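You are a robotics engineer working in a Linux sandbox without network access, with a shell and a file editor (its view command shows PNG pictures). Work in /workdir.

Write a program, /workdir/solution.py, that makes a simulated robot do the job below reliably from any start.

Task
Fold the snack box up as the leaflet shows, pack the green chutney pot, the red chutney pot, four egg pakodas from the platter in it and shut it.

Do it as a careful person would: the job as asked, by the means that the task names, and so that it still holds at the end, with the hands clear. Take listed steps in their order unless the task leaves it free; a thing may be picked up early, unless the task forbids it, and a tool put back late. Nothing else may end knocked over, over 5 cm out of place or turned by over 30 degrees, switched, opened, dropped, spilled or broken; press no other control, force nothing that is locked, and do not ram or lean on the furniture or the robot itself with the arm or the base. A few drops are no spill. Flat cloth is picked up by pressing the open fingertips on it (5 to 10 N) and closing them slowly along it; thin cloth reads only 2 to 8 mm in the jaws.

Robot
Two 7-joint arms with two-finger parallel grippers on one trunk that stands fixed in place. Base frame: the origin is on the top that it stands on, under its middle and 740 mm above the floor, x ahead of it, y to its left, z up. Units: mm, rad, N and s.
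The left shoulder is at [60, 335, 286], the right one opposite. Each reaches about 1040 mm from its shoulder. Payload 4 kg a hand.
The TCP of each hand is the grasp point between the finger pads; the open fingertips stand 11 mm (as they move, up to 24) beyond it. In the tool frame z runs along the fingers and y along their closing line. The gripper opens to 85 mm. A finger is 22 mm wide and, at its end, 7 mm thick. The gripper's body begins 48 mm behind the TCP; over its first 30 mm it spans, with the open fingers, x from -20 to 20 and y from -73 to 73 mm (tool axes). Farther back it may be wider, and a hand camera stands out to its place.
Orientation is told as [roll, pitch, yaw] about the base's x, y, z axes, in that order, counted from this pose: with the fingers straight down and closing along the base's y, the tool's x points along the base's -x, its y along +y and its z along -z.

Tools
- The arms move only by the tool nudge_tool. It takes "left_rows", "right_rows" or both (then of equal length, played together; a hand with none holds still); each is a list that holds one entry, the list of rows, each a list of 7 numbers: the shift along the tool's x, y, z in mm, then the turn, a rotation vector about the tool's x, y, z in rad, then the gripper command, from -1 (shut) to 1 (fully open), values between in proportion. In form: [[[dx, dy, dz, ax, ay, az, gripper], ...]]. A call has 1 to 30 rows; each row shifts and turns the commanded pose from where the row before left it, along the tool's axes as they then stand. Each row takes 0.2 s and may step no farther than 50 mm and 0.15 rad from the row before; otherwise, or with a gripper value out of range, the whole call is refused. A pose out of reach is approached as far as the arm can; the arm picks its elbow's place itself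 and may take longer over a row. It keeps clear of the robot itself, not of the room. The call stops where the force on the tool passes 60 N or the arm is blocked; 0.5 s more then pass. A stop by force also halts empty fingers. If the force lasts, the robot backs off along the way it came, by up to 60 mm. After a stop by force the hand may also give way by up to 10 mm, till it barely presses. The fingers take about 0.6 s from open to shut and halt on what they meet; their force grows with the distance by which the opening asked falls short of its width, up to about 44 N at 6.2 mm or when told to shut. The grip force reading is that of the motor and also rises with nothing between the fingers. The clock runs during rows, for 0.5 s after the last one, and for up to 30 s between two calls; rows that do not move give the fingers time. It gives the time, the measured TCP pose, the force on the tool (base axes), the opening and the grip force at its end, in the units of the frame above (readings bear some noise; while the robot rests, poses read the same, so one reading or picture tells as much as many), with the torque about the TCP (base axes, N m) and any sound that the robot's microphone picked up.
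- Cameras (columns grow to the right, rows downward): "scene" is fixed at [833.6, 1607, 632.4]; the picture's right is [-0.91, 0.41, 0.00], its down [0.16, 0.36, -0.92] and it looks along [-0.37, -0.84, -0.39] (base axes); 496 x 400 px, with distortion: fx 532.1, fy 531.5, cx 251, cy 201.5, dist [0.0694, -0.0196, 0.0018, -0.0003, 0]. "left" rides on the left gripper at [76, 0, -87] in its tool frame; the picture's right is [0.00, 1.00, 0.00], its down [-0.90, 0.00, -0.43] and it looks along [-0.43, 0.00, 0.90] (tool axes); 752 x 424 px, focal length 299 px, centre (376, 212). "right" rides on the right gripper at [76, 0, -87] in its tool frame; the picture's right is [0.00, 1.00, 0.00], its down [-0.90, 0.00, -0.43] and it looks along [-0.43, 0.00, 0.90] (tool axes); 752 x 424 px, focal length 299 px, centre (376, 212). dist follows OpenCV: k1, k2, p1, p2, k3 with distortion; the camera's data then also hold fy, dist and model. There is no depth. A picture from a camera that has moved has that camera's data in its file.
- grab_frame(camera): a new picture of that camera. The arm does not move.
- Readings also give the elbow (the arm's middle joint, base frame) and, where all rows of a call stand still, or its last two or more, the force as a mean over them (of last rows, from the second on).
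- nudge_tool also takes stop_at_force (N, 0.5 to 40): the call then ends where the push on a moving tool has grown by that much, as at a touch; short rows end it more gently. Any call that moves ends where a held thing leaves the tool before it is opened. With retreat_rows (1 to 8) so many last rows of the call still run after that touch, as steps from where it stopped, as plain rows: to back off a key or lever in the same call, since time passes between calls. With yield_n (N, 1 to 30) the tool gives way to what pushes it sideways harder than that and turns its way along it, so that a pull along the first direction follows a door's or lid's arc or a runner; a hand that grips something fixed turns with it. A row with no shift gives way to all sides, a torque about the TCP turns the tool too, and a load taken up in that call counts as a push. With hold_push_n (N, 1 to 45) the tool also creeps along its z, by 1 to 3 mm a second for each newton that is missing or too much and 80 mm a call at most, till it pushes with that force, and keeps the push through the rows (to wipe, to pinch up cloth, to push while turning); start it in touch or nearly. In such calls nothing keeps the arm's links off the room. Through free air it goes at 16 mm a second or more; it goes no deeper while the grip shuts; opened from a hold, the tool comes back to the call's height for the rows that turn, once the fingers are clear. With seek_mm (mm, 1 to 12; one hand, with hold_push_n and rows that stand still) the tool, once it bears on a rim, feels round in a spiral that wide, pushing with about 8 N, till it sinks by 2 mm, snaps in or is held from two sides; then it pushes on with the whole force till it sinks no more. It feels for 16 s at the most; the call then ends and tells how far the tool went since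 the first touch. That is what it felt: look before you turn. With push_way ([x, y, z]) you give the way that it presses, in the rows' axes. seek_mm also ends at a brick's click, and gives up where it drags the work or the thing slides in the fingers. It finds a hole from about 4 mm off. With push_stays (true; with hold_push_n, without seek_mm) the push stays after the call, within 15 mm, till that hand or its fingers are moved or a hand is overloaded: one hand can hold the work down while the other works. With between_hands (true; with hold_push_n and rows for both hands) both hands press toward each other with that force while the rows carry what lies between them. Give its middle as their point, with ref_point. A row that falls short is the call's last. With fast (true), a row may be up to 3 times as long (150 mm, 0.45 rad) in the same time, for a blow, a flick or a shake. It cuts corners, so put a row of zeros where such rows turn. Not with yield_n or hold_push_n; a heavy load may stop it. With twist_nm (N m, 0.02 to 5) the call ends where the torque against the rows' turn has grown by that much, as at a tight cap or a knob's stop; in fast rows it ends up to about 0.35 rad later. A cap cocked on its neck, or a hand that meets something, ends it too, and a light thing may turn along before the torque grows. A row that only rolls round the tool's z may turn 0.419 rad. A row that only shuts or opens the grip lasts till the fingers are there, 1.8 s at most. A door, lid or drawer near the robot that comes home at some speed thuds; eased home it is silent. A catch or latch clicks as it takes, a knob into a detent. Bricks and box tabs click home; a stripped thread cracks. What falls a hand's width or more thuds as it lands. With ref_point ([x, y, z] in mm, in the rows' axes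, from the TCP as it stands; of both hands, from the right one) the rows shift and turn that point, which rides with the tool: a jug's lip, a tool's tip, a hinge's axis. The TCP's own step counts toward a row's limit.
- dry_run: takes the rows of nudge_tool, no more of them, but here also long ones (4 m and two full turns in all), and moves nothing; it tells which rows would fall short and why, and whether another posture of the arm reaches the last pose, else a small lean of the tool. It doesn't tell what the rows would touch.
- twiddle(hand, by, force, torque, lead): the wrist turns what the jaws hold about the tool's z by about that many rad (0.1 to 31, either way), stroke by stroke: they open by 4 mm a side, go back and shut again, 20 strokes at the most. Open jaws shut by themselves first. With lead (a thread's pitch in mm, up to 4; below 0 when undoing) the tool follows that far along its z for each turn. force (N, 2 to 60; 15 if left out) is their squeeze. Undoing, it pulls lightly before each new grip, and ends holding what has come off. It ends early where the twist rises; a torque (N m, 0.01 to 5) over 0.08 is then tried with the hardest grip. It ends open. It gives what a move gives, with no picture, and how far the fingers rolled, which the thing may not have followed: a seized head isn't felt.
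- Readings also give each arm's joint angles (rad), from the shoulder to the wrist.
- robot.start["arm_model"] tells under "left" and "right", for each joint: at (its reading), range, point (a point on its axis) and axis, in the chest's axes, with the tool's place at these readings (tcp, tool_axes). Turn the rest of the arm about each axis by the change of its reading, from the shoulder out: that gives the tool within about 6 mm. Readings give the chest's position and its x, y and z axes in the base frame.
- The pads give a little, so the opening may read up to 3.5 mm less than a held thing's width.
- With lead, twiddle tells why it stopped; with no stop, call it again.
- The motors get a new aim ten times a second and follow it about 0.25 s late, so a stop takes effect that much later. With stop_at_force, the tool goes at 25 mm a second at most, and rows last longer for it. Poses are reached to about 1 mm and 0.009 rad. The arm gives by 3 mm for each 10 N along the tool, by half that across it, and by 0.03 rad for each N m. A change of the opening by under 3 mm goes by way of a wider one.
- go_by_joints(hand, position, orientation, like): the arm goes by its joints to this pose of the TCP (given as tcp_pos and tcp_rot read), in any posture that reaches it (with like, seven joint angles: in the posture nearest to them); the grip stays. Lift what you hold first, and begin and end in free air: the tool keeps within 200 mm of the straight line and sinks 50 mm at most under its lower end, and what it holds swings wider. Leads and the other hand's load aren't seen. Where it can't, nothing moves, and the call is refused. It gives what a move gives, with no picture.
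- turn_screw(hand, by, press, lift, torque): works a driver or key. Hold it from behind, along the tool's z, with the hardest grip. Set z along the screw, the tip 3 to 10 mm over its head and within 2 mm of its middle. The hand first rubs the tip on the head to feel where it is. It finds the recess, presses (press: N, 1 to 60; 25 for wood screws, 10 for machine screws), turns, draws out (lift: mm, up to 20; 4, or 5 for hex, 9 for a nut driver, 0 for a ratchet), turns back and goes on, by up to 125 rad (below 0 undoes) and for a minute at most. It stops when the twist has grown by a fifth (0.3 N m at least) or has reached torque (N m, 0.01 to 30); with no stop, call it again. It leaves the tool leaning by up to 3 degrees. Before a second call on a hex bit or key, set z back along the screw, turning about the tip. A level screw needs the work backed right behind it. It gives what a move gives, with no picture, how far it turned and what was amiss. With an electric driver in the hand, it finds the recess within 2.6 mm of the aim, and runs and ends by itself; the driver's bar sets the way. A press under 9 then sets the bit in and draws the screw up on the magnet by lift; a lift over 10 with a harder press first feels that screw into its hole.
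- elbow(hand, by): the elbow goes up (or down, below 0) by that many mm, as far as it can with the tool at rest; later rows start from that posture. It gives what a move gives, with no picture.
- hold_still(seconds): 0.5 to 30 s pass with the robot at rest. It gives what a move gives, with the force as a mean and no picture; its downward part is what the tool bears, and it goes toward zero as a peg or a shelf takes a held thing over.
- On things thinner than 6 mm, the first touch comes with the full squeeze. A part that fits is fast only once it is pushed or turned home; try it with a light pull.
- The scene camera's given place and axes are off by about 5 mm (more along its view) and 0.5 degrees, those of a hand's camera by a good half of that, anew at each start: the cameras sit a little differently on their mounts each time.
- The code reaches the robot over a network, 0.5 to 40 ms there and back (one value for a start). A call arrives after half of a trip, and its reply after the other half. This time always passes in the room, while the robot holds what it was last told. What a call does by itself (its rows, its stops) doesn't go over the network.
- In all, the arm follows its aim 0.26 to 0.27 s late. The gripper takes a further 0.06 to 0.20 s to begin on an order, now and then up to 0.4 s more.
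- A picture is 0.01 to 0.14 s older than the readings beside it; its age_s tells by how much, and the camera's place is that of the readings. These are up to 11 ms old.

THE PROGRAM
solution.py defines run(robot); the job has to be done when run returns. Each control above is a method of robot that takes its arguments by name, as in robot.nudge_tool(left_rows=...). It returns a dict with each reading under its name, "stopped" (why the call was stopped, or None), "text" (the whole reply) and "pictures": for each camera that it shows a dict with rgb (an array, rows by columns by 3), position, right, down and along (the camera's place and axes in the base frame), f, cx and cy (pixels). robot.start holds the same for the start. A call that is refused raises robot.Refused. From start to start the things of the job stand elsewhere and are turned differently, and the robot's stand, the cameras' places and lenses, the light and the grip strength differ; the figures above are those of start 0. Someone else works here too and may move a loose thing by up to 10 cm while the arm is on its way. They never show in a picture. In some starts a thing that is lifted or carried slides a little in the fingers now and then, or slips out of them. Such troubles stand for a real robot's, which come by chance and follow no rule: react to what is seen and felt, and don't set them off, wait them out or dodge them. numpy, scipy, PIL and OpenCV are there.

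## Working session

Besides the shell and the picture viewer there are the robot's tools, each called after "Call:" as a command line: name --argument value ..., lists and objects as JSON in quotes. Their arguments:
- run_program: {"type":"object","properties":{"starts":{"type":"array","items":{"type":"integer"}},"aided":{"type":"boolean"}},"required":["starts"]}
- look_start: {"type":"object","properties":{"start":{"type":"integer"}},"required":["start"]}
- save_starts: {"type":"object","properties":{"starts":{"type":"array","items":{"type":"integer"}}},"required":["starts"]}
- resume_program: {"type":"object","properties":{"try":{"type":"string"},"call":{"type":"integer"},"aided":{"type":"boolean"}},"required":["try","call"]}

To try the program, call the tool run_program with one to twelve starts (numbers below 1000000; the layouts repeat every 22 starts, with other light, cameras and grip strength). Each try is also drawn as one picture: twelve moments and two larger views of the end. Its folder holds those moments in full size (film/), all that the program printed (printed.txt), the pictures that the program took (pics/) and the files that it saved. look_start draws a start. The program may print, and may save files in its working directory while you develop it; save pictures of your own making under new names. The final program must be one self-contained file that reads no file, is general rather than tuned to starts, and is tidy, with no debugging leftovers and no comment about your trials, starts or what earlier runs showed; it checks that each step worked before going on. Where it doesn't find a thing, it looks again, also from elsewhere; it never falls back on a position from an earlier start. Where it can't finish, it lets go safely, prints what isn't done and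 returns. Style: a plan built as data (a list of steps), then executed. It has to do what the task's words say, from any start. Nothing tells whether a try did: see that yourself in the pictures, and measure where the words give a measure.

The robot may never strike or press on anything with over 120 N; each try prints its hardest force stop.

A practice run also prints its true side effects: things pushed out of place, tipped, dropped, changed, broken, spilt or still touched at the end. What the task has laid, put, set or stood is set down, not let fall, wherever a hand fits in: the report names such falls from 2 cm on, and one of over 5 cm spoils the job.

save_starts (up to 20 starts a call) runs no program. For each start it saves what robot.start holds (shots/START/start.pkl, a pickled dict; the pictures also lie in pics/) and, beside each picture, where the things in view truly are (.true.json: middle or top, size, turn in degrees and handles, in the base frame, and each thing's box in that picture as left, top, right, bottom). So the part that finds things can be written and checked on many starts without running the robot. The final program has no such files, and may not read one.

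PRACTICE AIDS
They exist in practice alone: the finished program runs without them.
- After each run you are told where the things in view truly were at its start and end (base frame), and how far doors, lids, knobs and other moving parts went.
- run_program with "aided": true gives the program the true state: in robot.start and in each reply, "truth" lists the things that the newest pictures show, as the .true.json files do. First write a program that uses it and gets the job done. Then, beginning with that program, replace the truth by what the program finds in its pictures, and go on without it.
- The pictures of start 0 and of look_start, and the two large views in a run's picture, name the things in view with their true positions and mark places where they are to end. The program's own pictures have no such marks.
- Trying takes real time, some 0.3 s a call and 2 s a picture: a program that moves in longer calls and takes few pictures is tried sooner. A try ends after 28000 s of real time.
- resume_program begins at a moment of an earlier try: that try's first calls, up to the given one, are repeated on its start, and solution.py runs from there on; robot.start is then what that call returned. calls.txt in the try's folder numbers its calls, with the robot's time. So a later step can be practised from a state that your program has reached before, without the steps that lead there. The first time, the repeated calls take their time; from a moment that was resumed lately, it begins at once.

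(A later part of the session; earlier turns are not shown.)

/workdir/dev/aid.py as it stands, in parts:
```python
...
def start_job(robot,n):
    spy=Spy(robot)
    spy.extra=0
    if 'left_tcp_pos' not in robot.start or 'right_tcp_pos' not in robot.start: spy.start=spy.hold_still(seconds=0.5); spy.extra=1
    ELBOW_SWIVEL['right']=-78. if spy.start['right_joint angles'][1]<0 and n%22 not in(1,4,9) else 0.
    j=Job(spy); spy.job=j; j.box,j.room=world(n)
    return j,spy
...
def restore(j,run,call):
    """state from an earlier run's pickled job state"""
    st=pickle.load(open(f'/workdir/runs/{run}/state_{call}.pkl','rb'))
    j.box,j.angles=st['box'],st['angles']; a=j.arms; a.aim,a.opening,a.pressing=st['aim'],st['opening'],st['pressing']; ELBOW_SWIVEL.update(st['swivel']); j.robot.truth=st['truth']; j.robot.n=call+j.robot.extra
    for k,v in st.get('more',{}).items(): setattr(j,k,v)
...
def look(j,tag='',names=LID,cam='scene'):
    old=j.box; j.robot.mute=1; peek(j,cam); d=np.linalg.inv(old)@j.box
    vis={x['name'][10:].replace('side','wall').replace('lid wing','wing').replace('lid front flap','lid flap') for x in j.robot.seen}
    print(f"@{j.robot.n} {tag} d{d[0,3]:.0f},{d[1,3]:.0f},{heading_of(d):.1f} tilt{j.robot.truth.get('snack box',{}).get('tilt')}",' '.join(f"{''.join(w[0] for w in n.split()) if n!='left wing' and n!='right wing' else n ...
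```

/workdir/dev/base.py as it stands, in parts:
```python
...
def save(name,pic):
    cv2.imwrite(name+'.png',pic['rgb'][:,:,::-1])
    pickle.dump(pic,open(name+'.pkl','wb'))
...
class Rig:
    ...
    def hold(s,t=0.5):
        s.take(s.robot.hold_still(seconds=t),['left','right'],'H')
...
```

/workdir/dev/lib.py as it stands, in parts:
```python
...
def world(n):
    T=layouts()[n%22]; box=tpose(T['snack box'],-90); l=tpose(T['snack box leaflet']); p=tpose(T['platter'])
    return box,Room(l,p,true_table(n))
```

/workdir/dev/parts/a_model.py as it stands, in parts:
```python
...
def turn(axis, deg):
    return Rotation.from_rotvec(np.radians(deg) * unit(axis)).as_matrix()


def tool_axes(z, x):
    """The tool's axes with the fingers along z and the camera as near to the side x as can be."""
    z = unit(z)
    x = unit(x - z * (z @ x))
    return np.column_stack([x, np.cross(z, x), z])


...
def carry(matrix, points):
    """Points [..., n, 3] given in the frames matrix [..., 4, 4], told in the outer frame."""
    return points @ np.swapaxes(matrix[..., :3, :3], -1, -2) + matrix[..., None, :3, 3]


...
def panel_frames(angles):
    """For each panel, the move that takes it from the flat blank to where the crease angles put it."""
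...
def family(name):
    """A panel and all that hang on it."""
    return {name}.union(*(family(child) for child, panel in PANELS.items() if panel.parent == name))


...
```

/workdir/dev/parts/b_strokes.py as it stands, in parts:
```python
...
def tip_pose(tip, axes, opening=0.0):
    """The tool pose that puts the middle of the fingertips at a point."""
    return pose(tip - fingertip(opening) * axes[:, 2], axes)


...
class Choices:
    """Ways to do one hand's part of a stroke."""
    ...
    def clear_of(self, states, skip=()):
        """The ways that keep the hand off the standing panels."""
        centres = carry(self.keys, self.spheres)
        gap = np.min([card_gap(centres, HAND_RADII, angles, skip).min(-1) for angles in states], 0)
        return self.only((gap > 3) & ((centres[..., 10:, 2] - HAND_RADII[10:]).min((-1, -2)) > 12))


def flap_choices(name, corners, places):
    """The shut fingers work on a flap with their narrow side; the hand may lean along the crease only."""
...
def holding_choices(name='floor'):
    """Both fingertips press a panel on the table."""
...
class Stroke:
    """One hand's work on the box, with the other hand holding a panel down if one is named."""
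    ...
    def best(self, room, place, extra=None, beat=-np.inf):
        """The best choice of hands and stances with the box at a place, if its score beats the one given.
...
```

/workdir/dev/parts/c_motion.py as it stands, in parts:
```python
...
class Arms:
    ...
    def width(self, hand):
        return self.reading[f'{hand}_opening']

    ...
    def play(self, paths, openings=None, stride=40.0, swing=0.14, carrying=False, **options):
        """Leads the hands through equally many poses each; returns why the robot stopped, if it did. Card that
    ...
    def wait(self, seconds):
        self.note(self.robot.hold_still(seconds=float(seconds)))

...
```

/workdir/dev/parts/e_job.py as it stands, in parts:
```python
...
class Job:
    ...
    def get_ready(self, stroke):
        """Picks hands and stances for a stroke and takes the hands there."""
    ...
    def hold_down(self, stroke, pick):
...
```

Call:
resume_program --try "040_start8" --call 153 --aided true

```text
start 8: the program ran to its end; ended at 474 s after 61 calls; force stops 0; side effects: none; picture: runs/041_start8/film.png
truly, at the start (base frame, mm): snack box middle [266.0, 394.0, 2.0], turned 112.0 degrees; green chutney pot middle [663.0, 569.0, 26.0], turned -129.0 degrees; snack box inside top [264.0, 394.0, 3.0], turned 112.0 degrees; red chutney pot middle [614.0, 508.0, 26.0], turned -129.0 degrees; egg pakoda middle [490.0, 610.0, 25.0], turned 121.0 degrees; egg pakoda middle [598.0, 622.0, 25.0], turned -169.0 degrees; egg pakoda middle [540.0, 670.0, 25.0], turned 51.0 degrees; egg pakoda middle [549.0, 562.0, 25.0], turned -99.0 degrees; snack box right front ear middle [334.0, 542.0, 2.0], turned to -0.0 degrees (shut 90.0, open 0.0); platter middle [578.0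, 588.0, 6.0], turned -129.0 degrees; snack box inner wall middle [431.0, 459.0, 2.0], turned to -0.0 degrees (shut 90.0, open 0.0); snack box wall top middle [403.0, 449.0, 2.0], turned to -0.0 degrees (shut 90.0, open 0.0); snack box front wall middle [376.0, 438.0, 2.0], turned to -0.0 degrees (shut 90.0, open 0.0); snack box right side middle [224.0, 499.0, 2.0], turned to 0.0 degrees (shut 90.0, open 0.0); snack box left front ear middle [416.0, 332.0, 2.0], turned to -0.0 degrees (shut 90.0, open 0.0); snack box leaflet middle [442.0, 99.0, 133.0], turned -145.0 degrees
truly, at the end (base frame, mm): snack box middle [354.0, 398.0, 2.0], turned 4.0 degrees; green chutney pot middle [663.0, 569.0, 26.0], turned -129.0 degrees; snack box inside top [354.0, 400.0, 3.0], turned 4.0 degrees; red chutney pot middle [614.0, 508.0, 26.0], turned -129.0 degrees; egg pakoda middle [490.0, 610.0, 25.0], turned 121.0 degrees; egg pakoda middle [598.0, 622.0, 25.0], turned -169.0 degrees; egg pakoda middle [540.0, 670.0, 25.0], turned 51.0 degrees; egg pakoda middle [549.0, 562.0, 25.0], turned -99.0 degrees; snack box right back ear middle [405.0, 495.0, 28.0], turned to 81.8 degrees (shut 90.0, open 0.0); snack box wall top middle [360.0, 310.0, 55.0], turned to 78.9 degrees (shut 90.0, open 0.0); snack box inner wall middle [360.0, 314.0, 30.0], turned to 100.2 degrees (shut 90.0, open 0.0); snack box front wall middle [361.0, 307.0, 28.0], turned to 89.6 degrees (shut 90.0, open 0.0); snack box back wall middle [345.0, 516.0, 2.0], turned to 0.0 degrees (shut 90.0, open 0.0); snack box left side middle [267.0, 392.0, 28.0], turned to 89.2 degrees (shut 90.0, open 0.0); snack box right side middle [440.0, 405.0, 28.0], turned to 89.3 degrees (shut 90.0, open 0.0); snack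 box left back ear middle [289.0, 487.0, 28.0], turned to 80.5 degrees (shut 90.0, open 0.0)
truly, parts that move: snack box right front ear turns from 90 (shut) to 0 (open) degrees: -0 at the start, -0 to 89.6 on the way, 89.6 at the end; snack box inner wall turns from 90 (shut) to 0 (open) degrees: -0 at the start, -0 to 100.2 on the way, 100.2 at the end; snack box wall top turns from 90 (shut) to 0 (open) degrees: -0 at the start, -0 to 83.1 on the way, 78.9 at the end; snack box front wall turns from 90 (shut) to 0 (open) degrees: -0 at the start, -0 to 89.8 on the way, 89.6 at the end; snack box right side turns from 90 (shut) to 0 (open) degrees: 0 at the start, 0 to 91.4 on the way, 89.3 at the end; snack box left front ear turns from 90 (shut) to 0 (open) degrees: -0 at the start, -0 to 89.6 on the way, 89.6 at the end; snack box left side turns from 90 (shut) to 0 (open) degrees: 91.4 at the start, 89.2 to 91.4 on the way, 89.2 at the end; snack box left back ear turns from 90 (shut) to 0 (open) degrees: -43.2 at the start, -43.2 to 140.7 on the way, 80.5 at the end
@162 left wing d-0,0,0.0 tilt0 lbe=-43 rbe=-45 bw=-0 l=0 lwg=90 rwg=0 lf=0 lw=91
@163 left wing d0,0,-0.0 tilt0 lbe=-43 rbe=-45 bw=-0 l=0 lwg=90 rwg=0 lf=0 lw=91
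#164 t331 | R -236,26,30 F1,-1,4 w50 de8 stopped in row 3 (right hand): the held thing left the tool; the commanded pose is now the measured 
@174 right wing d-2,-6,-0.7 tilt0 lbe=-43 rbe=-45 bw=-0 l=0 lwg=90 rwg=87 lf=0 lw=91
@175 right wing d0,0,-0.0 tilt0 lbe=-43 rbe=-45 bw=-0 l=0 lwg=90 rwg=87 lf=0 lw=91
#176 t359 | L -255,1,7 F-1,1,0 w50 de39 stopped in row 2 (left hand): the held thing left the tool; the commanded pose is now the measured o
@185 lid flap d3,0,0.2 tilt0 lbe=-43 rbe=-45 bw=-0 l=0 lwg=90 rwg=87 lf=95
@186 lid flap d0,0,-0.0 tilt0 lbe=-43 rbe=-45 bw=-0 l=0 lwg=90 rwg=87 lf=95
#187 t392 | L -206,0,11 F1,-2,2 w50 de26 stopped in row 3 (left hand): the held thing left the tool; the commanded pose is now the measured o
@189 done d-0,0,-0.0 tilt0 lbe=-43 rbe=-45 bw=-0 l=0 lwg=90 rwg=87 lf=95
[353.8 398.3 -85.5]
@197 slid d-1,1,-0.4 tilt0 rbe=-45 bw=-0 lw=91 rw=91
@205 left back ear d-0,0,0.0 tilt0 lbe=80 bw=0 lwg=90 lw=89 rw=91
@211 right back ear d-0,-0,0.3 tilt0 lbe=80 rbe=82 bw=0 lw=89 rw=89
#212 t473 | R 29,0,12 F-1,1,4 w50 de11 stopped in row 3 (right hand): the held thing left the tool; the commanded pose is now the measured 
@214 done d1,-0,-0.1 tilt0 lbe=80 rbe=82 bw=0 lw=89 rw=89
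```

View /workdir/runs/041_start8/film.png

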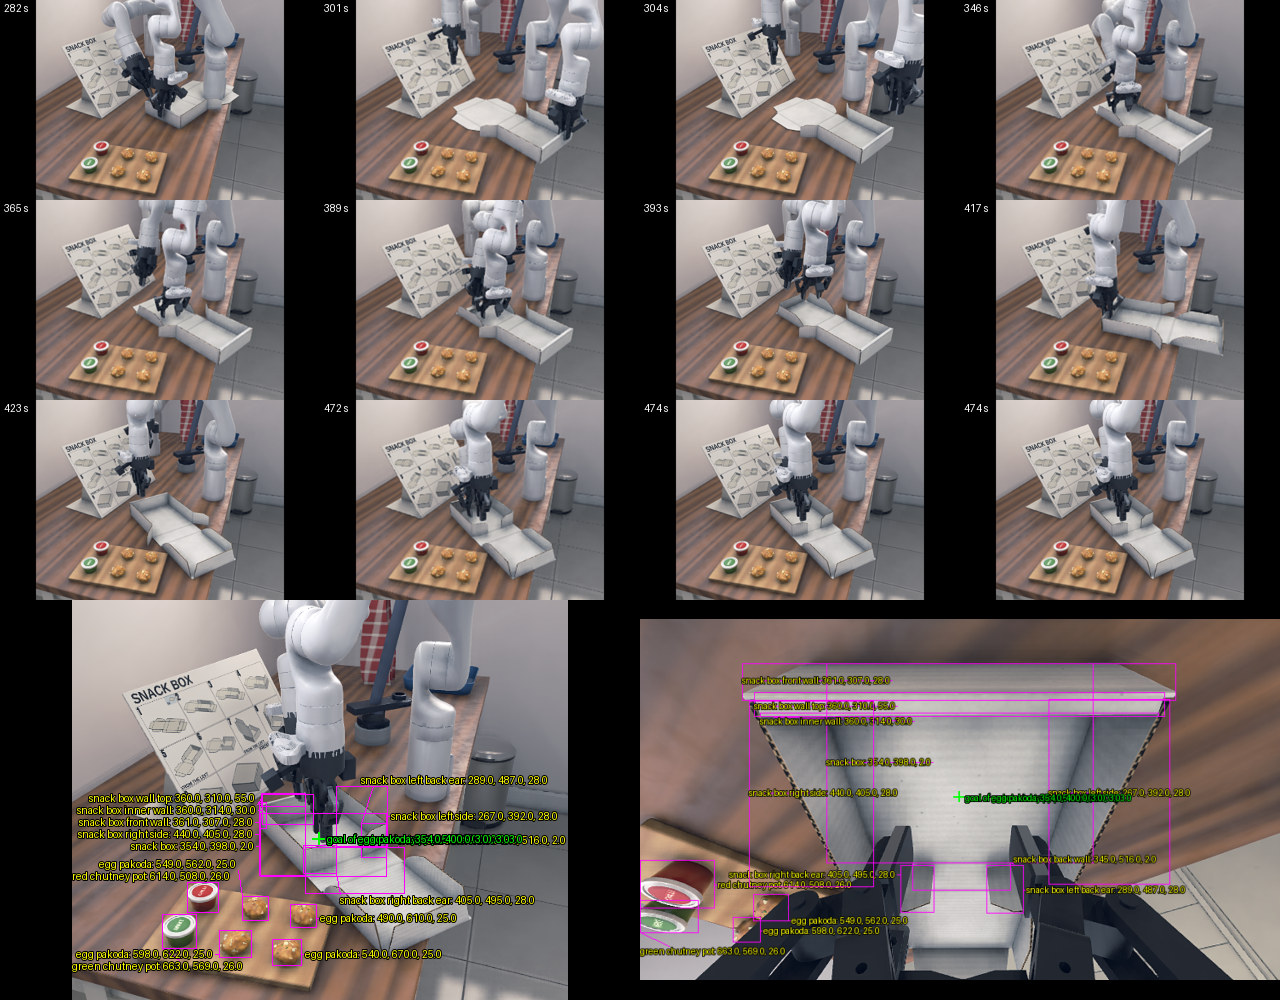

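```bash
cd /workdir; cat > /tmp/lid.py <<'E'
def lid_point(wall, lid, along, depth=0.0):
    """Distance from the back wall's crease and height of a point on the lid's outer face."""
    frame = panel_frames({'back wall': wall, 'lid': lid})['lid']
    u, _, z = carry(frame, np.array([[-145 - along, 0, depth]]))[0]
    return -91.4 - u, z

def raising_corners():
    corners = [(234, 62), (234, 30), (234, 10), (234, -1), (229, -2), (222, -3.5)]
    for angle, radius in zip(np.arange(0, 49, 3), np.linspace(219, 213, 17)):
        corners.append((radius * cos(angle), radius * sin(angle) - 2))
    for wall, drop in ((28, 4), (38, 9), (48, 14), (58, 18)):
        d, z = lid_point(wall, 34, 173.6)
        corners.append((d - 2, z - drop))
    corners += [lid_point(wall, lid, 152) for wall, lid in ((68, 34), (78, 34), (88, 34), (91, 34))]
    corners += [lid_point(wall, lid, 152) for wall, lid in ((80, 28), (68, 24))]
    return corners + [(95, 195), (120, 195), (120, 250)]

def raise_stroke(angles):
    states = [{**angles, 'back wall': wall, 'lid': lid} for wall, lid in ((0, 0), (90, 0), (90, 36))]
    work = flap_choices('back wall', raising_corners(), (-20, 0, 20))
    return Stroke(work, holding_choices().clear_of(states), 35, V, peak=-5, dwell=10)
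E
cat > /tmp/t7.py <<'E'
exec(open('/workdir/dev/lib.py').read()); exec(open('/tmp/lid.py').read())
st=pickle.load(open('/workdir/runs/041_start8/state_214.pkl','rb'))
box,room=world(8); box=st['box']; A=st['angles']; ELBOW_SWIVEL.update(st['swivel']); print(A)
print(np.array(raising_corners()))
s=raise_stroke(A); print(len(s.hold.costs)); p=s.best(room,box); print(p)
if p: print(s.work.paths[p.work,0], s.hold.paths[p.hold,0])
E
python3 /tmp/t7.py
```

```text
{'right front ear': 89.6, 'inner wall': 100.2, 'wall top': 78.9, 'front wall': 89.6, 'left back ear': 80.5, 'right wall': 89.3, 'left wing': 90.2, 'left wall': 89.2, 'left front ear': 89.6, 'back wall': 0.0, 'right back ear': 81.8, 'lid flap': 95.4, 'lid': 0.1, 'right wing': 86.6}
[[234.   62. ]
 [234.   30. ]
 [234.   10. ]
 [234.   -1. ]
 [229.   -2. ]
 [222.   -3.5]
 [219.   -2. ]
 [218.3   9.4]
 [217.1  20.8]
 [215.2  32.1]
 [212.7  43.2]
 [209.7  54.2]
 [206.1  65. ]
 [202.   75.5]
 [197.3  85.9]
 [192.1  95.9]
 [186.4 105.6]
 [180.2 115. ]
 [173.5 124.1]
 [166.4 132.8]
 [158.8 141. ]
 [150.9 148.9]
 [142.5 156.3]
 [128.2 175.3]
 [ 95.4 190.2]
 [ 59.6 199.1]
 [ 21.9 202.6]
 [-10.  200.3]
 [-44.3 195.6]
 [-77.3 184.9]
 [-86.8 180.6]
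 [-36.1 199.4]
 [ 16.4 203.3]
 [ 95.  195. ]
 [120.  195. ]
 [120.  250. ]]
0
None
```

```bash
cd /workdir; cat >> /tmp/lid.py <<'E'

def rim_choices():
    """The shut fingertips press on the outer part of the front wall's top, out of the lid's way."""
    paths, costs = [], []
    for v, lean, tilt, side in product((0, -30, 30, -55, 55), (0, -15, 15, -28, 28), (10, 20), (1, -1)):
        axes = turn(V, tilt) @ tool_axes(-cos(lean) * UP - sin(lean) * V, side * U)
        paths.append([tip_pose([95, v, 55 + 7 * abs(sin(lean))], axes)])
        costs.append(0.15 * abs(lean) + 0.03 * abs(v))
    return Choices(np.array(paths), np.zeros(1), np.array(costs))

def raise_stroke(angles):
    states = [{**angles, 'back wall': wall, 'lid': lid} for wall, lid in ((0, 0), (90, 0), (90, 36))]
    work = flap_choices('back wall', raising_corners(), (-20, 0, 20))
    return Stroke(work, rim_choices().clear_of(states, {'left wall', 'right wall', *family('front wall'), 'left front ear', 'right front ear'}), 35, V, peak=-5, dwell=10)
E
python3 /tmp/t7.py | tail -12
```

```text
 [ 95.  195. ]
 [120.  195. ]
 [120.  250. ]]
59
Pick(score=np.float64(22.0), room=np.float64(22.0), hand='left', work=np.int64(14), hold=np.int64(0))
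[[  -1.     0.    -0.  -336.4]
 [   0.     1.    -0.     0. ]
 [   0.    -0.    -1.    85.3]
 [   0.     0.     0.     1. ]] [[ 1.   0.  -0.2 99.1]
 [ 0.  -1.   0.   0. ]
 [-0.2  0.  -1.  78. ]
 [ 0.   0.   0.   1. ]]
```

```bash
cd /workdir; cat > solution.py <<'E'
exec(open('/workdir/dev/aid.py').read()); exec(open('/tmp/lid.py').read())
def run(robot):
    j,spy=start_job(robot,8); restore(j,'041_start8',214); a=j.arms; spy.quiet=0
    s=raise_stroke(j.angles); pick=j.get_ready(s); j.hold_down(s,pick)
    hand,path=pick.hand,j.box@s.work.paths[pick.work]
    cuts=[6,10,16,23,27,31]
    for p,q in zip([0]+cuts,cuts):
        a.play({hand:path[p:q]},{hand:0}); look(j,f'{q}')
    a.wait(10); look(j,'dwelt')
    a.play({hand:path[31:]}); look(j,'released')
E
```

```text
(no output)
```

Call:
resume_program --try "041_start8" --call 214 --aided true

```text
start 8: the program ran to its end; ended at 503 s after 19 calls; force stops 0; side effects: wj box roll is still touched; picture: runs/042_start8/film.png
truly, at the start (base frame, mm): snack box middle [266.0, 394.0, 2.0], turned 112.0 degrees; green chutney pot middle [663.0, 569.0, 26.0], turned -129.0 degrees; snack box inside top [264.0, 394.0, 3.0], turned 112.0 degrees; red chutney pot middle [614.0, 508.0, 26.0], turned -129.0 degrees; egg pakoda middle [490.0, 610.0, 25.0], turned 121.0 degrees; egg pakoda middle [598.0, 622.0, 25.0], turned -169.0 degrees; egg pakoda middle [540.0, 670.0, 25.0], turned 51.0 degrees; egg pakoda middle [549.0, 562.0, 25.0], turned -99.0 degrees; snack box right front ear middle [334.0, 542.0, 2.0], turned to -0.0 degrees (shut 90.0, open 0.0); platter middle [578.0, 588.0, 6.0], turned -129.0 degrees; snack box inner wall middle [431.0, 459.0, 2.0], turned to -0.0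 degrees (shut 90.0, open 0.0); snack box wall top middle [403.0, 449.0, 2.0], turned to -0.0 degrees (shut 90.0, open 0.0); snack box front wall middle [376.0, 438.0, 2.0], turned to -0.0 degrees (shut 90.0, open 0.0); snack box right side middle [224.0, 499.0, 2.0], turned to 0.0 degrees (shut 90.0, open 0.0); snack box left front ear middle [416.0, 332.0, 2.0], turned to -0.0 degrees (shut 90.0, open 0.0); snack box leaflet middle [442.0, 99.0, 133.0], turned -145.0 degrees
truly, at the end (base frame, mm): snack box middle [354.0, 399.0, 2.0], turned 4.0 degrees; green chutney pot middle [663.0, 569.0, 26.0], turned -129.0 degrees; snack box inside top [354.0, 401.0, 3.0], turned 4.0 degrees; red chutney pot middle [614.0, 508.0, 26.0], turned -129.0 degrees; egg pakoda middle [490.0, 610.0, 25.0], turned 121.0 degrees; egg pakoda middle [598.0, 622.0, 25.0], turned -169.0 degrees; egg pakoda middle [540.0, 670.0, 25.0], turned 51.0 degrees; egg pakoda middle [549.0, 562.0, 25.0], turned -99.0 degrees; snack box wall top middle [361.0, 311.0, 55.0], turned to 79.3 degrees (shut 90.0, open 0.0); snack box front wall middle [361.0, 308.0, 28.0], turned to 90.5 degrees (shut 90.0, open 0.0); snack box inner wall middle [361.0, 315.0, 30.0], turned to 100.2 degrees (shut 90.0, open 0.0); snack box right side middle [441.0, 405.0, 28.0], turned to 89.3 degrees (shut 90.0, open 0.0); snack box left side middle [268.0, 392.0, 28.0], turned to 89.2 degrees (shut 90.0, open 0.0); snack box right back ear middle [405.0, 495.0, 28.0], turned to 81.8 degrees (shut 90.0, open 0.0); snack box left back ear middle [290.0, 487.0, 28.0], turned to 80.5 degrees (shut 90.0, open 0.0); snack box leaflet middle [442.0, 99.0, 133.0], turned -145.0 degrees
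truly, parts that move: snack box right front ear turns from 90 (shut) to 0 (open) degrees: -0 at the start, -0 to 90.1 on the way, 90.1 at the end; snack box inner wall turns from 90 (shut) to 0 (open) degrees: -0 at the start, -0 to 100.3 on the way, 100.2 at the end; snack box wall top turns from 90 (shut) to 0 (open) degrees: -0 at the start, -0 to 81.1 on the way, 79.3 at the end; snack box front wall turns from 90 (shut) to 0 (open) degrees: -0 at the start, -0 to 90.5 on the way, 90.5 at the end; snack box right side turns from 90 (shut) to 0 (open) degrees: 0 at the start, 0 to 91.4 on the way, 89.3 at the end; snack box left front ear turns from 90 (shut) to 0 (open) degrees: -0 at the start, -0 to -0 on the way, -0 at the end; snack box lid flap turns from 90 (shut) to 0 (open) degrees: 0 at the start, 0 to 159.1 on the way, 95.8 at the end; snack box left side turns from 90 (shut) to 0 (open) degrees: 91.4 at the start, 89.2 to 91.4 on the way, 89.2 at the end
#215 t477 | L -337,3,73 F0,-0,0 w0 de12 | R 95,-1,73 F-0,0,-0 w0 de13 
#216 t478 | R 94,1,56 F-1,0,4 w0 de14 
#217 t480 | R 93,1,55 F4,-4,31 w0 de16 
#218 t482 | L -330,-2,-2 F-9,1,-0 w0 de6 | R 93,1,55 F4,-5,36 w0 de12 
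@219 6 d-0,0,-0.1 tilt0 l=0 lwg=90 rwg=86 lf=96
#220 t483 | L -325,-3,35 F-12,-1,2 w0 de6 | R 94,1,55 F4,-5,35 w0 de12 
@221 10 d0,-0,0.0 tilt0 l=11 lwg=90 rwg=86 lf=102
#222 t485 | L -297,-2,98 F-5,-1,2 w0 de11 | R 94,2,55 F4,-5,36 w0 de12 
@223 16 d0,-0,0.0 tilt0 l=35 lwg=90 rwg=86 lf=96
#224 t488 | L -245,-3,156 F-1,0,0 w0 de7 | R 93,2,55 F3,-4,35 w0 de12 
@225 23 d0,0,-0.2 tilt0 l=46 lwg=90 rwg=86 lf=96
#226 t489 | L -124,-2,203 F0,0,-0 w0 de10 | R 93,2,55 F3,-5,35 w0 de12 
@227 27 d-0,0,0.3 tilt0 lbe=80 rbe=82 lw=89 rw=89
#228 t490 | L -14,-2,181 F-0,0,1 w0 de13 | R 94,2,55 F3,-4,34 w0 de12 
@229 31 d-0,0,-0.0 tilt0 lbe=80 rbe=82 lw=89 rw=89
#230 t501 | L -14,-2,181 F-1,-0,0 w0 de13 | R 93,2,55 F2,-5,35 w0 de12 
@231 dwelt d-0,0,0.0 tilt0 lbe=80 rbe=82 lw=89 rw=89
#232 t503 | L -224,-2,250 F-2,-1,-0 w0 de9 | R 93,2,55 F2,-5,35 w0 de12 
@233 released d-0,0,0.0 tilt0 lbe=80 rbe=82 lw=89 rw=89
```

```bash
cd /workdir; ls runs/042_start8
```

```text
calls.txt
film
film.png
log.pkl
p01_scene.pkl
p01_scene.png
p02_scene.pkl
p02_scene.png
p03_scene.pkl
p03_scene.png
p04_scene.pkl
p04_scene.png
p05_scene.pkl
p05_scene.png
p06_scene.pkl
p06_scene.png
p07_scene.pkl
p07_scene.png
p08_scene.pkl
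p08_scene.png
pics
printed.txt
solution.py
state_219.pkl
state_221.pkl
state_223.pkl
state_225.pkl
state_227.pkl
state_229.pkl
state_231.pkl
state_233.pkl
```

View /workdir/runs/042_start8/film.png

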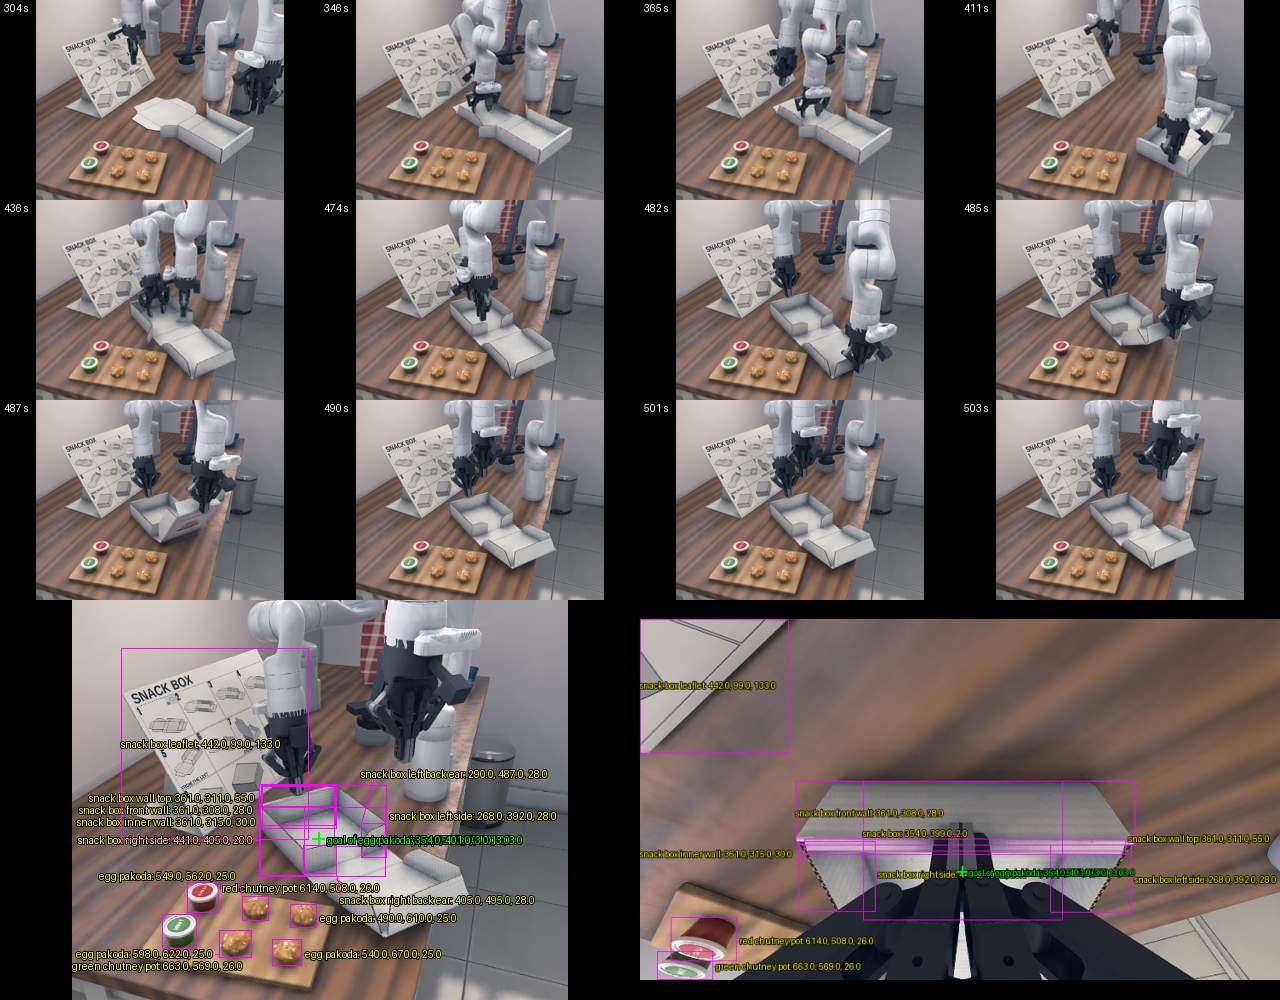

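```bash
cd /workdir; cat >> /tmp/lid.py <<'E'

def raising_corners():
    corners = [(234, 62), (234, 30), (234, 10), (234, -1), (229, -2), (222, -3.5)]
    corners += [(218 * cos(angle), 218 * sin(angle) - 2) for angle in (*range(0, 22, 3), 14, 8)]
    corners += [(226, 24), (236, 20), (236, 5), (226, 5)]
    corners += [(217 * cos(angle), 217 * sin(angle) - 12) for angle in range(5, 86, 5)]
    corners += [lid_point(wall, lid, 152) for wall, lid in ((72, 26), (80, 26), (88, 28), (91, 32))]
    corners += [lid_point(wall, lid, 152) for wall, lid in ((80, 24), (64, 20))]
    return corners + [(80, 195), (110, 195), (110, 250)]
E
cat > solution.py <<'E'
exec(open('/workdir/dev/aid.py').read()); exec(open('/tmp/lid.py').read())
def run(robot):
    j,spy=start_job(robot,8); restore(j,'041_start8',214); a=j.arms; spy.quiet=0
    s=raise_stroke(j.angles); pick=j.get_ready(s); j.hold_down(s,pick)
    hand,path=pick.hand,j.box@s.work.paths[pick.work]
    cuts=[14,19,25,30,37,41]
    for p,q in zip([0]+cuts,cuts):
        a.play({hand:path[p:q]},{hand:0}); look(j,f'{q}')
    a.wait(10); look(j,'dwelt')
    a.play({hand:path[41:]}); look(j,'released')
E
```

```text
(no output)
```

Call:
resume_program --try "041_start8" --call 214 --aided true

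```text
start 8: the program ran to its end; ended at 504 s after 19 calls; force stops 0; side effects: wj box roll is still touched; picture: runs/043_start8/film.png
truly, at the start (base frame, mm): snack box middle [266.0, 394.0, 2.0], turned 112.0 degrees; green chutney pot middle [663.0, 569.0, 26.0], turned -129.0 degrees; snack box inside top [264.0, 394.0, 3.0], turned 112.0 degrees; red chutney pot middle [614.0, 508.0, 26.0], turned -129.0 degrees; egg pakoda middle [490.0, 610.0, 25.0], turned 121.0 degrees; egg pakoda middle [598.0, 622.0, 25.0], turned -169.0 degrees; egg pakoda middle [540.0, 670.0, 25.0], turned 51.0 degrees; egg pakoda middle [549.0, 562.0, 25.0], turned -99.0 degrees; snack box right front ear middle [334.0, 542.0, 2.0], turned to -0.0 degrees (shut 90.0, open 0.0); platter middle [578.0, 588.0, 6.0], turned -129.0 degrees; snack box inner wall middle [431.0, 459.0, 2.0], turned to -0.0 degrees (shut 90.0, open 0.0); snack box wall top middle [403.0, 449.0, 2.0], turned to -0.0 degrees (shut 90.0, open 0.0); snack box front wall middle [376.0, 438.0, 2.0], turned to -0.0 degrees (shut 90.0, open 0.0); snack box right side middle [224.0, 499.0, 2.0], turned to 0.0 degrees (shut 90.0, open 0.0); snack box left front ear middle [416.0, 332.0, 2.0], turned to -0.0 degrees (shut 90.0, open 0.0); snack box leaflet middle [442.0, 99.0, 133.0], turned -145.0 degrees
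truly, at the end (base frame, mm): snack box middle [354.0, 399.0, 2.0], turned 4.0 degrees; green chutney pot middle [663.0, 569.0, 26.0], turned -129.0 degrees; snack box inside top [354.0, 401.0, 3.0], turned 4.0 degrees; red chutney pot middle [614.0, 508.0, 26.0], turned -129.0 degrees; egg pakoda middle [490.0, 610.0, 25.0], turned 121.0 degrees; egg pakoda middle [598.0, 622.0, 25.0], turned -169.0 degrees; egg pakoda middle [540.0, 670.0, 25.0], turned 51.0 degrees; egg pakoda middle [549.0, 562.0, 25.0], turned -99.0 degrees; snack box wall top middle [361.0, 312.0, 55.0], turned to 79.5 degrees (shut 90.0, open 0.0); snack box front wall middle [361.0, 308.0, 28.0], turned to 90.5 degrees (shut 90.0, open 0.0); snack box inner wall middle [361.0, 315.0, 29.0], turned to 100.2 degrees (shut 90.0, open 0.0); snack box right side middle [441.0, 405.0, 28.0], turned to 89.3 degrees (shut 90.0, open 0.0); snack box left side middle [268.0, 392.0, 28.0], turned to 89.2 degrees (shut 90.0, open 0.0); snack box right back ear middle [405.0, 495.0, 28.0], turned to 81.8 degrees (shut 90.0, open 0.0); snack box left back ear middle [290.0, 487.0, 28.0], turned to 80.5 degrees (shut 90.0, open 0.0); snack box leaflet middle [442.0, 99.0, 133.0], turned -145.0 degrees
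truly, parts that move: snack box right front ear turns from 90 (shut) to 0 (open) degrees: -0 at the start, -0 to -0 on the way, -0 at the end; snack box inner wall turns from 90 (shut) to 0 (open) degrees: -0 at the start, -0 to 100.3 on the way, 100.2 at the end; snack box wall top turns from 90 (shut) to 0 (open) degrees: -0 at the start, -0 to 79.5 on the way, 79.5 at the end; snack box front wall turns from 90 (shut) to 0 (open) degrees: -0 at the start, -0 to 90.5 on the way, 90.5 at the end; snack box right side turns from 90 (shut) to 0 (open) degrees: 0 at the start, 0 to 89.3 on the way, 89.3 at the end; snack box left front ear turns from 90 (shut) to 0 (open) degrees: -0 at the start, -0 to -0 on the way, -0 at the end; snack box right back ear turns from 90 (shut) to 0 (open) degrees: 81.8 at the start, 81.8 to 81.8 on the way, 81.8 at the end; snack box back wall turns from 90 (shut) to 0 (open) degrees: 0 at the start, 0 to 0 on the way, 0 at the end
#215 t477 | L -338,1,73 F0,-0,0 w0 de11 | R 95,-1,73 F-0,0,-0 w0 de14 
#216 t478 | R 95,2,56 F-1,0,4 w0 de13 
#217 t479 | R 94,2,55 F6,-5,32 w0 de15 
#218 t483 | L -311,-1,78 F-9,0,3 w0 de8 | R 94,2,55 F4,-4,35 w0 de13 
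@219 14 d0,0,-0.0 tilt0 l=24 lwg=90 rwg=86 lf=99 rw=89
#220 t484 | L -338,-0,5 F-0,-1,-1 w0 de9 | R 93,2,55 F4,-4,36 w0 de13 
@221 19 d-1,0,-0.1 tilt0 l=5 lwg=90 rwg=86 lf=96 rw=89
#222 t486 | L -302,-1,82 F-7,-0,3 w0 de10 | R 94,2,55 F4,-4,36 w0 de13 
@223 25 d0,-0,0.1 tilt0 l=32 lwg=90 rwg=86 lf=98 rw=89
#224 t488 | L -240,-1,153 F-1,-0,-0 w0 de7 | R 94,2,55 F4,-4,35 w0 de13 
@225 30 d-1,0,-0.3 tilt0 l=47 lwg=90 rwg=86 lf=96 rw=89
#226 t490 | L -118,-3,203 F0,0,-0 w0 de10 | R 94,3,55 F4,-4,35 w0 de13 
@227 37 d1,-0,0.3 tilt0 lbe=80 rbe=82 lw=89 rw=89
#228 t492 | L -18,-3,182 F-0,0,1 w0 de13 | R 94,2,55 F3,-3,35 w0 de13 
@229 41 d0,0,-0.0 tilt0 lbe=80 rbe=82 lw=89 rw=89
#230 t502 | L -18,-4,182 F-0,1,-0 w0 de17 | R 93,3,55 F2,-4,35 w0 de13 
@231 dwelt d-0,0,0.0 tilt0 lbe=80 rbe=82 lw=89 rw=89
#232 t504 | L -211,-1,249 F-2,-1,-0 w0 de10 | R 94,2,55 F2,-4,35 w0 de13 
@233 released d0,-0,0.0 tilt0 lbe=80 rbe=82 lw=89 rw=89
```

```bash
cd /workdir; python3 - <<'E'
from PIL import Image
import glob
fs=sorted(glob.glob('runs/043_start8/p0[2-5]_scene.png'))+sorted(glob.glob('runs/043_start8/film/*'))[7:9]
print(sorted(glob.glob('runs/043_start8/film/*')))
W=Image.new('RGB',(1500,900))
for i,f in enumerate(fs):
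    im=Image.open(f).convert('RGB'); s=im.width/496; im=im.crop((int(220*s),int(120*s),int(470*s),int(345*s))).resize((500,450),Image.LANCZOS); W.paste(im,(500*(i%3),450*(i//3)))
W.save('dev/v.png')
E
```

```text
['runs/043_start8/film/00_474s.png', 'runs/043_start8/film/01_474s.png', 'runs/043_start8/film/02_483s.png', 'runs/043_start8/film/03_484s.png', 'runs/043_start8/film/04_486s.png', 'runs/043_start8/film/05_488s.png', 'runs/043_start8/film/06_488s.png', 'runs/043_start8/film/07_490s.png', 'runs/043_start8/film/08_492s.png', 'runs/043_start8/film/09_502s.png', 'runs/043_start8/film/10_504s.png', 'runs/043_start8/film/11_504s.png']
```

View /workdir/dev/v.png

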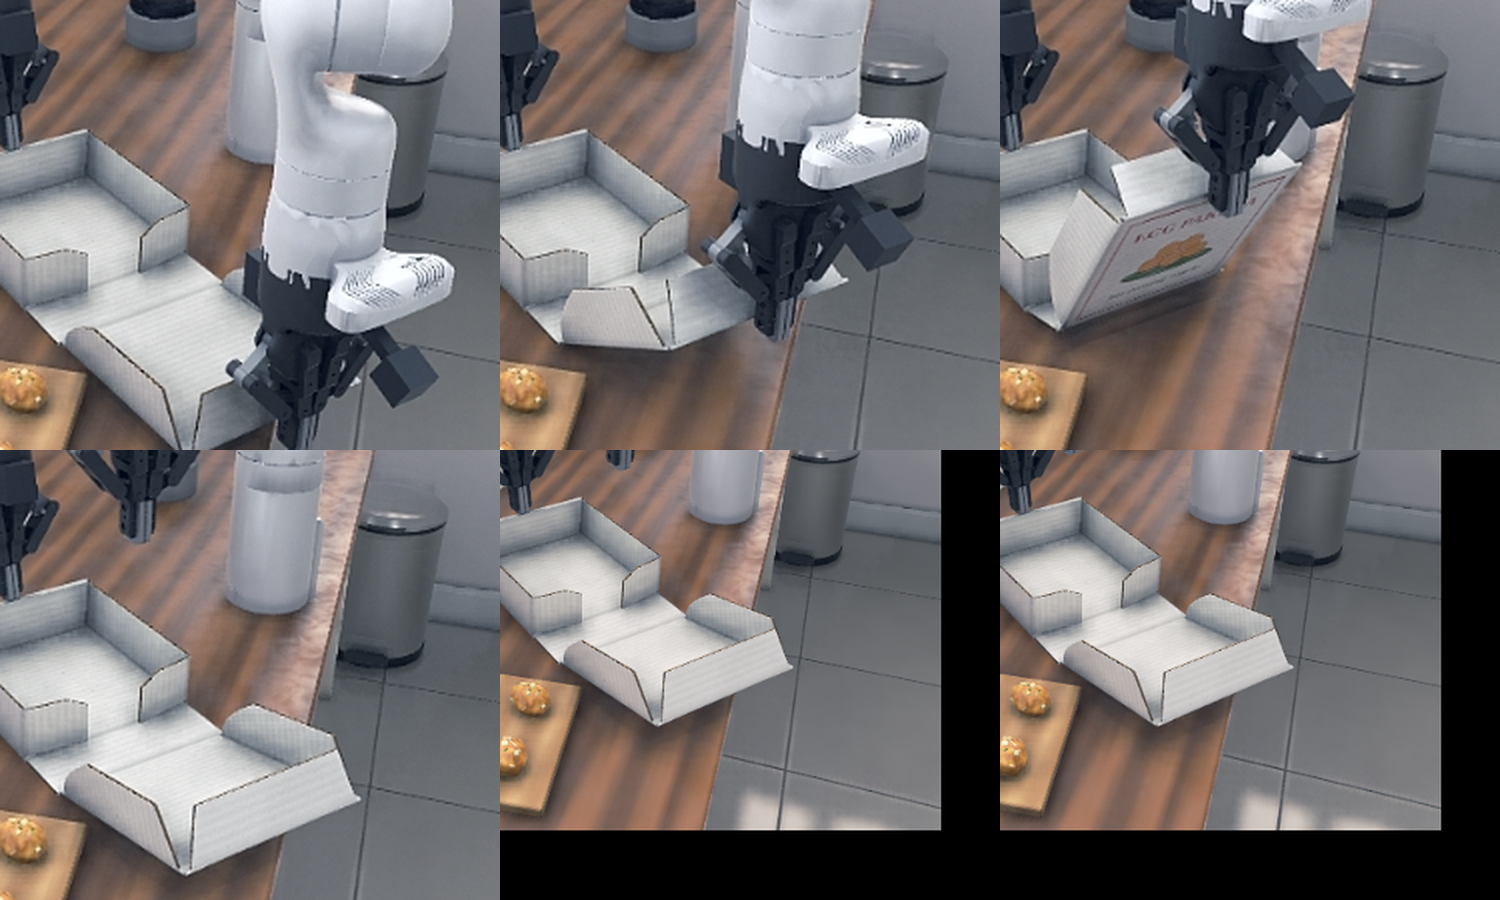

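```bash
cd /workdir; cat >> /tmp/lid.py <<'E'

def raising_choices(light=1.6):
    """The fingers pinch a wing near the lid's hinge and lift by it, so that the back wall's crease gives first.
    The pinch is light enough for the wing to turn in it."""
    #          back wall, lid, tool's tilt, rise, opening
    moments = [(0, 0, 0, rise, opening) for rise, opening in ((45, 30), (15, 30), (0, 30), (0, 30), (0, light), (0, light), (0, light), (0, light))]
    moments += [(wall, -wall / 9, wall / 3, 0, light) for wall in range(6, 91, 6)]
    moments += [(wall, -wall / 9, wall / 3, 0, light) for wall in (78, 66, 54)]
    moments += [(54, -6, 18, 0, 30), (54, -6, 18, 0, 30), (54, -6, 18, 20, 30), (54, -6, 18, 50, 30)]
    paths, costs = [], []
    for sv, start, side in product((1, -1), (0, -10, 10), (1, -1)):
        path = []
        for wall, lid, tilt, rise, _ in moments:
            frame = panel_frames({'back wall': wall, 'lid': lid})['lid']
            axes = turn(V, tilt + start) @ tool_axes(-UP, side * U)
            pivot = carry(frame, np.array([[-215, 81.5 * sv, 32 + rise]]))[0]
            path.append(tip_pose(pivot + 14 * axes[:, 2], axes))
        paths.append(path)
        costs.append(0.3 * abs(start))
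    return Choices(np.array(paths), np.array([moment[4] for moment in moments], float), np.array(costs))

RIM={'left wall', 'right wall', *family('front wall'), 'left front ear', 'right front ear'}
def raise_stroke(angles):
    states = [{**angles, 'back wall': wall, 'lid': lid} for wall, lid in ((0, 0), (90, 0))]
    return Stroke(raising_choices(), rim_choices().clear_of(states, RIM), 30, peak=-7, dwell=10)
E
python3 /tmp/t7.py | tail -10
cat > solution.py <<'E'
exec(open('/workdir/dev/aid.py').read()); exec(open('/tmp/lid.py').read())
def run(robot):
    j,spy=start_job(robot,8); restore(j,'041_start8',214); a=j.arms; spy.quiet=0
    s=raise_stroke(j.angles); pick=j.get_ready(s); j.hold_down(s,pick)
    hand,path,op=pick.hand,j.box@s.work.paths[pick.work],s.work.openings
    cuts=[8,13,18,23]
    for p,q in zip([0]+cuts,cuts):
        a.play({hand:path[p:q]},{hand:op[p:q]}); print(a.reading[hand+'_finger_force'],a.width(hand)); look(j,f'{q}'); look(j,'',cam=hand)
    a.wait(10)
    a.play({hand:path[23:]},{hand:op[23:]}); look(j,'released'); look(j,'',cam=hand)
E
```

```text
 [110.  250. ]]
100
Pick(score=np.float64(17.07916662789154), room=np.float64(20.07916662789154), hand='left', work=np.int64(9), hold=np.int64(1))
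[[  -1.     0.     0.2 -216.6]
 [   0.     1.     0.   -81.5]
 [  -0.2    0.    -1.    86.2]
 [   0.     0.     0.     1. ]] [[-1.   0.  -0.2 99.1]
 [ 0.   1.   0.   0. ]
 [ 0.2  0.  -1.  78. ]
 [ 0.   0.   0.   1. ]]
```

Call:
resume_program --try "041_start8" --call 214 --aided true

```text
start 8: the program ran to its end; ended at 500 s after 19 calls; force stops 0; side effects: wj box roll is still touched; picture: runs/044_start8/film.png
truly, at the start (base frame, mm): snack box middle [266.0, 394.0, 2.0], turned 112.0 degrees; green chutney pot middle [663.0, 569.0, 26.0], turned -129.0 degrees; snack box inside top [264.0, 394.0, 3.0], turned 112.0 degrees; red chutney pot middle [614.0, 508.0, 26.0], turned -129.0 degrees; egg pakoda middle [490.0, 610.0, 25.0], turned 121.0 degrees; egg pakoda middle [598.0, 622.0, 25.0], turned -169.0 degrees; egg pakoda middle [540.0, 670.0, 25.0], turned 51.0 degrees; egg pakoda middle [549.0, 562.0, 25.0], turned -99.0 degrees; snack box right front ear middle [334.0, 542.0, 2.0], turned to -0.0 degrees (shut 90.0, open 0.0); platter middle [578.0, 588.0, 6.0], turned -129.0 degrees; snack box inner wall middle [431.0, 459.0, 2.0], turned to -0.0 degrees (shut 90.0, open 0.0); snack box wall top middle [403.0, 449.0, 2.0], turned to -0.0 degrees (shut 90.0, open 0.0); snack box front wall middle [376.0, 438.0, 2.0], turned to -0.0 degrees (shut 90.0, open 0.0); snack box right side middle [224.0, 499.0, 2.0], turned to 0.0 degrees (shut 90.0, open 0.0); snack box left front ear middle [416.0, 332.0, 2.0], turned to -0.0 degrees (shut 90.0, open 0.0); snack box leaflet middle [442.0, 99.0, 133.0], turned -145.0 degrees
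truly, at the end (base frame, mm): snack box middle [356.0, 397.0, 2.0], turned 5.0 degrees; green chutney pot middle [663.0, 569.0, 26.0], turned -129.0 degrees; snack box inside top [356.0, 399.0, 3.0], turned 5.0 degrees; red chutney pot middle [614.0, 508.0, 26.0], turned -129.0 degrees; egg pakoda middle [490.0, 610.0, 25.0], turned 121.0 degrees; egg pakoda middle [598.0, 622.0, 25.0], turned -169.0 degrees; egg pakoda middle [540.0, 670.0, 25.0], turned 51.0 degrees; egg pakoda middle [549.0, 562.0, 25.0], turned -99.0 degrees; snack box wall top middle [363.0, 310.0, 55.0], turned to 82.3 degrees (shut 90.0, open 0.0); snack box front wall middle [364.0, 306.0, 28.0], turned to 90.5 degrees (shut 90.0, open 0.0); snack box inner wall middle [363.0, 313.0, 29.0], turned to 97.6 degrees (shut 90.0, open 0.0); snack box left front ear middle [306.0, 305.0, 29.0], turned to 90.1 degrees (shut 90.0, open 0.0); snack box left lid wing middle [257.0, 590.0, 98.0], turned to 88.7 degrees (shut 90.0, open 0.0); snack box left back ear middle [291.0, 483.0, 29.0], turned to 84.3 degrees (shut 90.0, open 0.0); snack box right side middle [443.0, 405.0, 28.0], turned to 88.9 degrees (shut 90.0, open 0.0); snack box left side middle [269.0, 390.0, 28.0], turned to 88.9 degrees (shut 90.0, open 0.0)
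truly, parts that move: snack box right front ear turns from 90 (shut) to 0 (open) degrees: -0 at the start, -0 to -0 on the way, -0 at the end; snack box inner wall turns from 90 (shut) to 0 (open) degrees: -0 at the start, -0 to 100.2 on the way, 97.6 at the end; snack box wall top turns from 90 (shut) to 0 (open) degrees: -0 at the start, -0 to 82.6 on the way, 82.3 at the end; snack box front wall turns from 90 (shut) to 0 (open) degrees: -0 at the start, -0 to 90.6 on the way, 90.5 at the end; snack box right side turns from 90 (shut) to 0 (open) degrees: 0 at the start, 0 to 89.3 on the way, 88.9 at the end; snack box left front ear turns from 90 (shut) to 0 (open) degrees: -0 at the start, -0 to 90.1 on the way, 90.1 at the end; snack box right back ear turns from 90 (shut) to 0 (open) degrees: 81.8 at the start, 81.8 to 81.8 on the way, 81.8 at the end; snack box back wall turns from 90 (shut) to 0 (open) degrees: 0 at the start, 0 to 74.7 on the way, 74.7 at the end
#215 t477 | L -214,-81,75 F0,-1,0 w30 de23 | R 95,-1,73 F-1,-0,-0 w0 de14 
#216 t478 | R 95,2,56 F1,0,5 w0 de11 
#217 t479 | R 94,2,55 F4,-4,29 w0 de14 
#218 t482 | L -212,-82,17 F-1,0,0 w3 de27 | R 94,2,55 F4,-5,31 w0 de13 
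38.0 3.1
@219 8 d-0,0,-0.1 tilt0 lbe=80 bw=-0 l=0 lwg=90 lf=95
@220  d0,0,-0.0 tilt0 lbe=80 bw=-0 l=0 lwg=90 lf=95
#221 t484 | L -196,-82,74 F-17,-5,-1 w3 de7 | R 99,4,55 F11,-6,32 w0 de13 
37.8 2.7
@222 13 d3,1,0.1 tilt5 lbe=81 bw=24 l=-14 lwg=90 lf=95
@223  d-0,0,0.0 tilt5 lbe=81 bw=24 l=-13 lwg=90 lf=95
#224 t485 | L -143,-83,109 F-5,-1,0 w3 de1 | R 93,3,55 F4,-3,29 w0 de11 
37.7 3.2
@225 18 d-2,0,0.3 tilt0 lbe=88 bw=75 l=-32 lwg=89 lf=95
@226  d0,0,0.0 tilt0 lbe=88 bw=75 l=-32 lwg=89 lf=95
#227 t487 | L -84,-84,120 F-11,-3,7 w3 de3 | R 95,2,55 F5,-2,30 w0 de10 
37.6 3.2
@228 23 d1,-0,0.3 tilt0 lbe=90 l=-12 lwg=89 lf=95 lw=89
@229  d0,0,-0.0 tilt0 lbe=90 l=-12 lwg=89 lf=95 lw=89
#230 t497 | L -85,-83,120 F-9,-3,8 w3 de2 | R 94,3,55 F5,-3,30 w0 de10 
#231 t500 | L -113,-82,138 F0,-0,1 w30 de12 | R 93,3,55 F2,-1,29 w0 de10 
@232 released d-1,1,-0.0 tilt0 lbe=84 l=-2 lwg=89 lw=89 rw=89
@233  d-0,-0,-0.1 tilt0 lbe=84 lwg=89 lw=89 rw=89
```

```bash
cd /workdir; cat > dev/crops.py <<'E'
import sys,glob
from PIL import Image
# crops.py RUN pattern x0 y0 x1 y1
fs=sorted(glob.glob(f'/workdir/runs/{sys.argv[1]}*/{sys.argv[2]}')); b=[int(x) for x in sys.argv[3:7]]
cols=min(len(fs),4 if len(fs)>6 else 3); w=1400//cols if cols>2 else 600; h=int(w*(b[3]-b[1])/(b[2]-b[0]))
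W=Image.new('RGB',(w*cols,h*((len(fs)+cols-1)//cols)))
for i,f in enumerate(fs): W.paste(Image.open(f).convert('RGB').crop(b).resize((w,h),Image.LANCZOS),(w*(i%cols),h*(i//cols)))
W.save('/workdir/dev/v.png'); print([f.split('/')[-1] for f in fs])
E
python3 dev/crops.py 044 'p0[3-9]_scene.png' 220 120 470 345
```

```text
['p03_scene.png', 'p05_scene.png', 'p07_scene.png', 'p09_scene.png']
```

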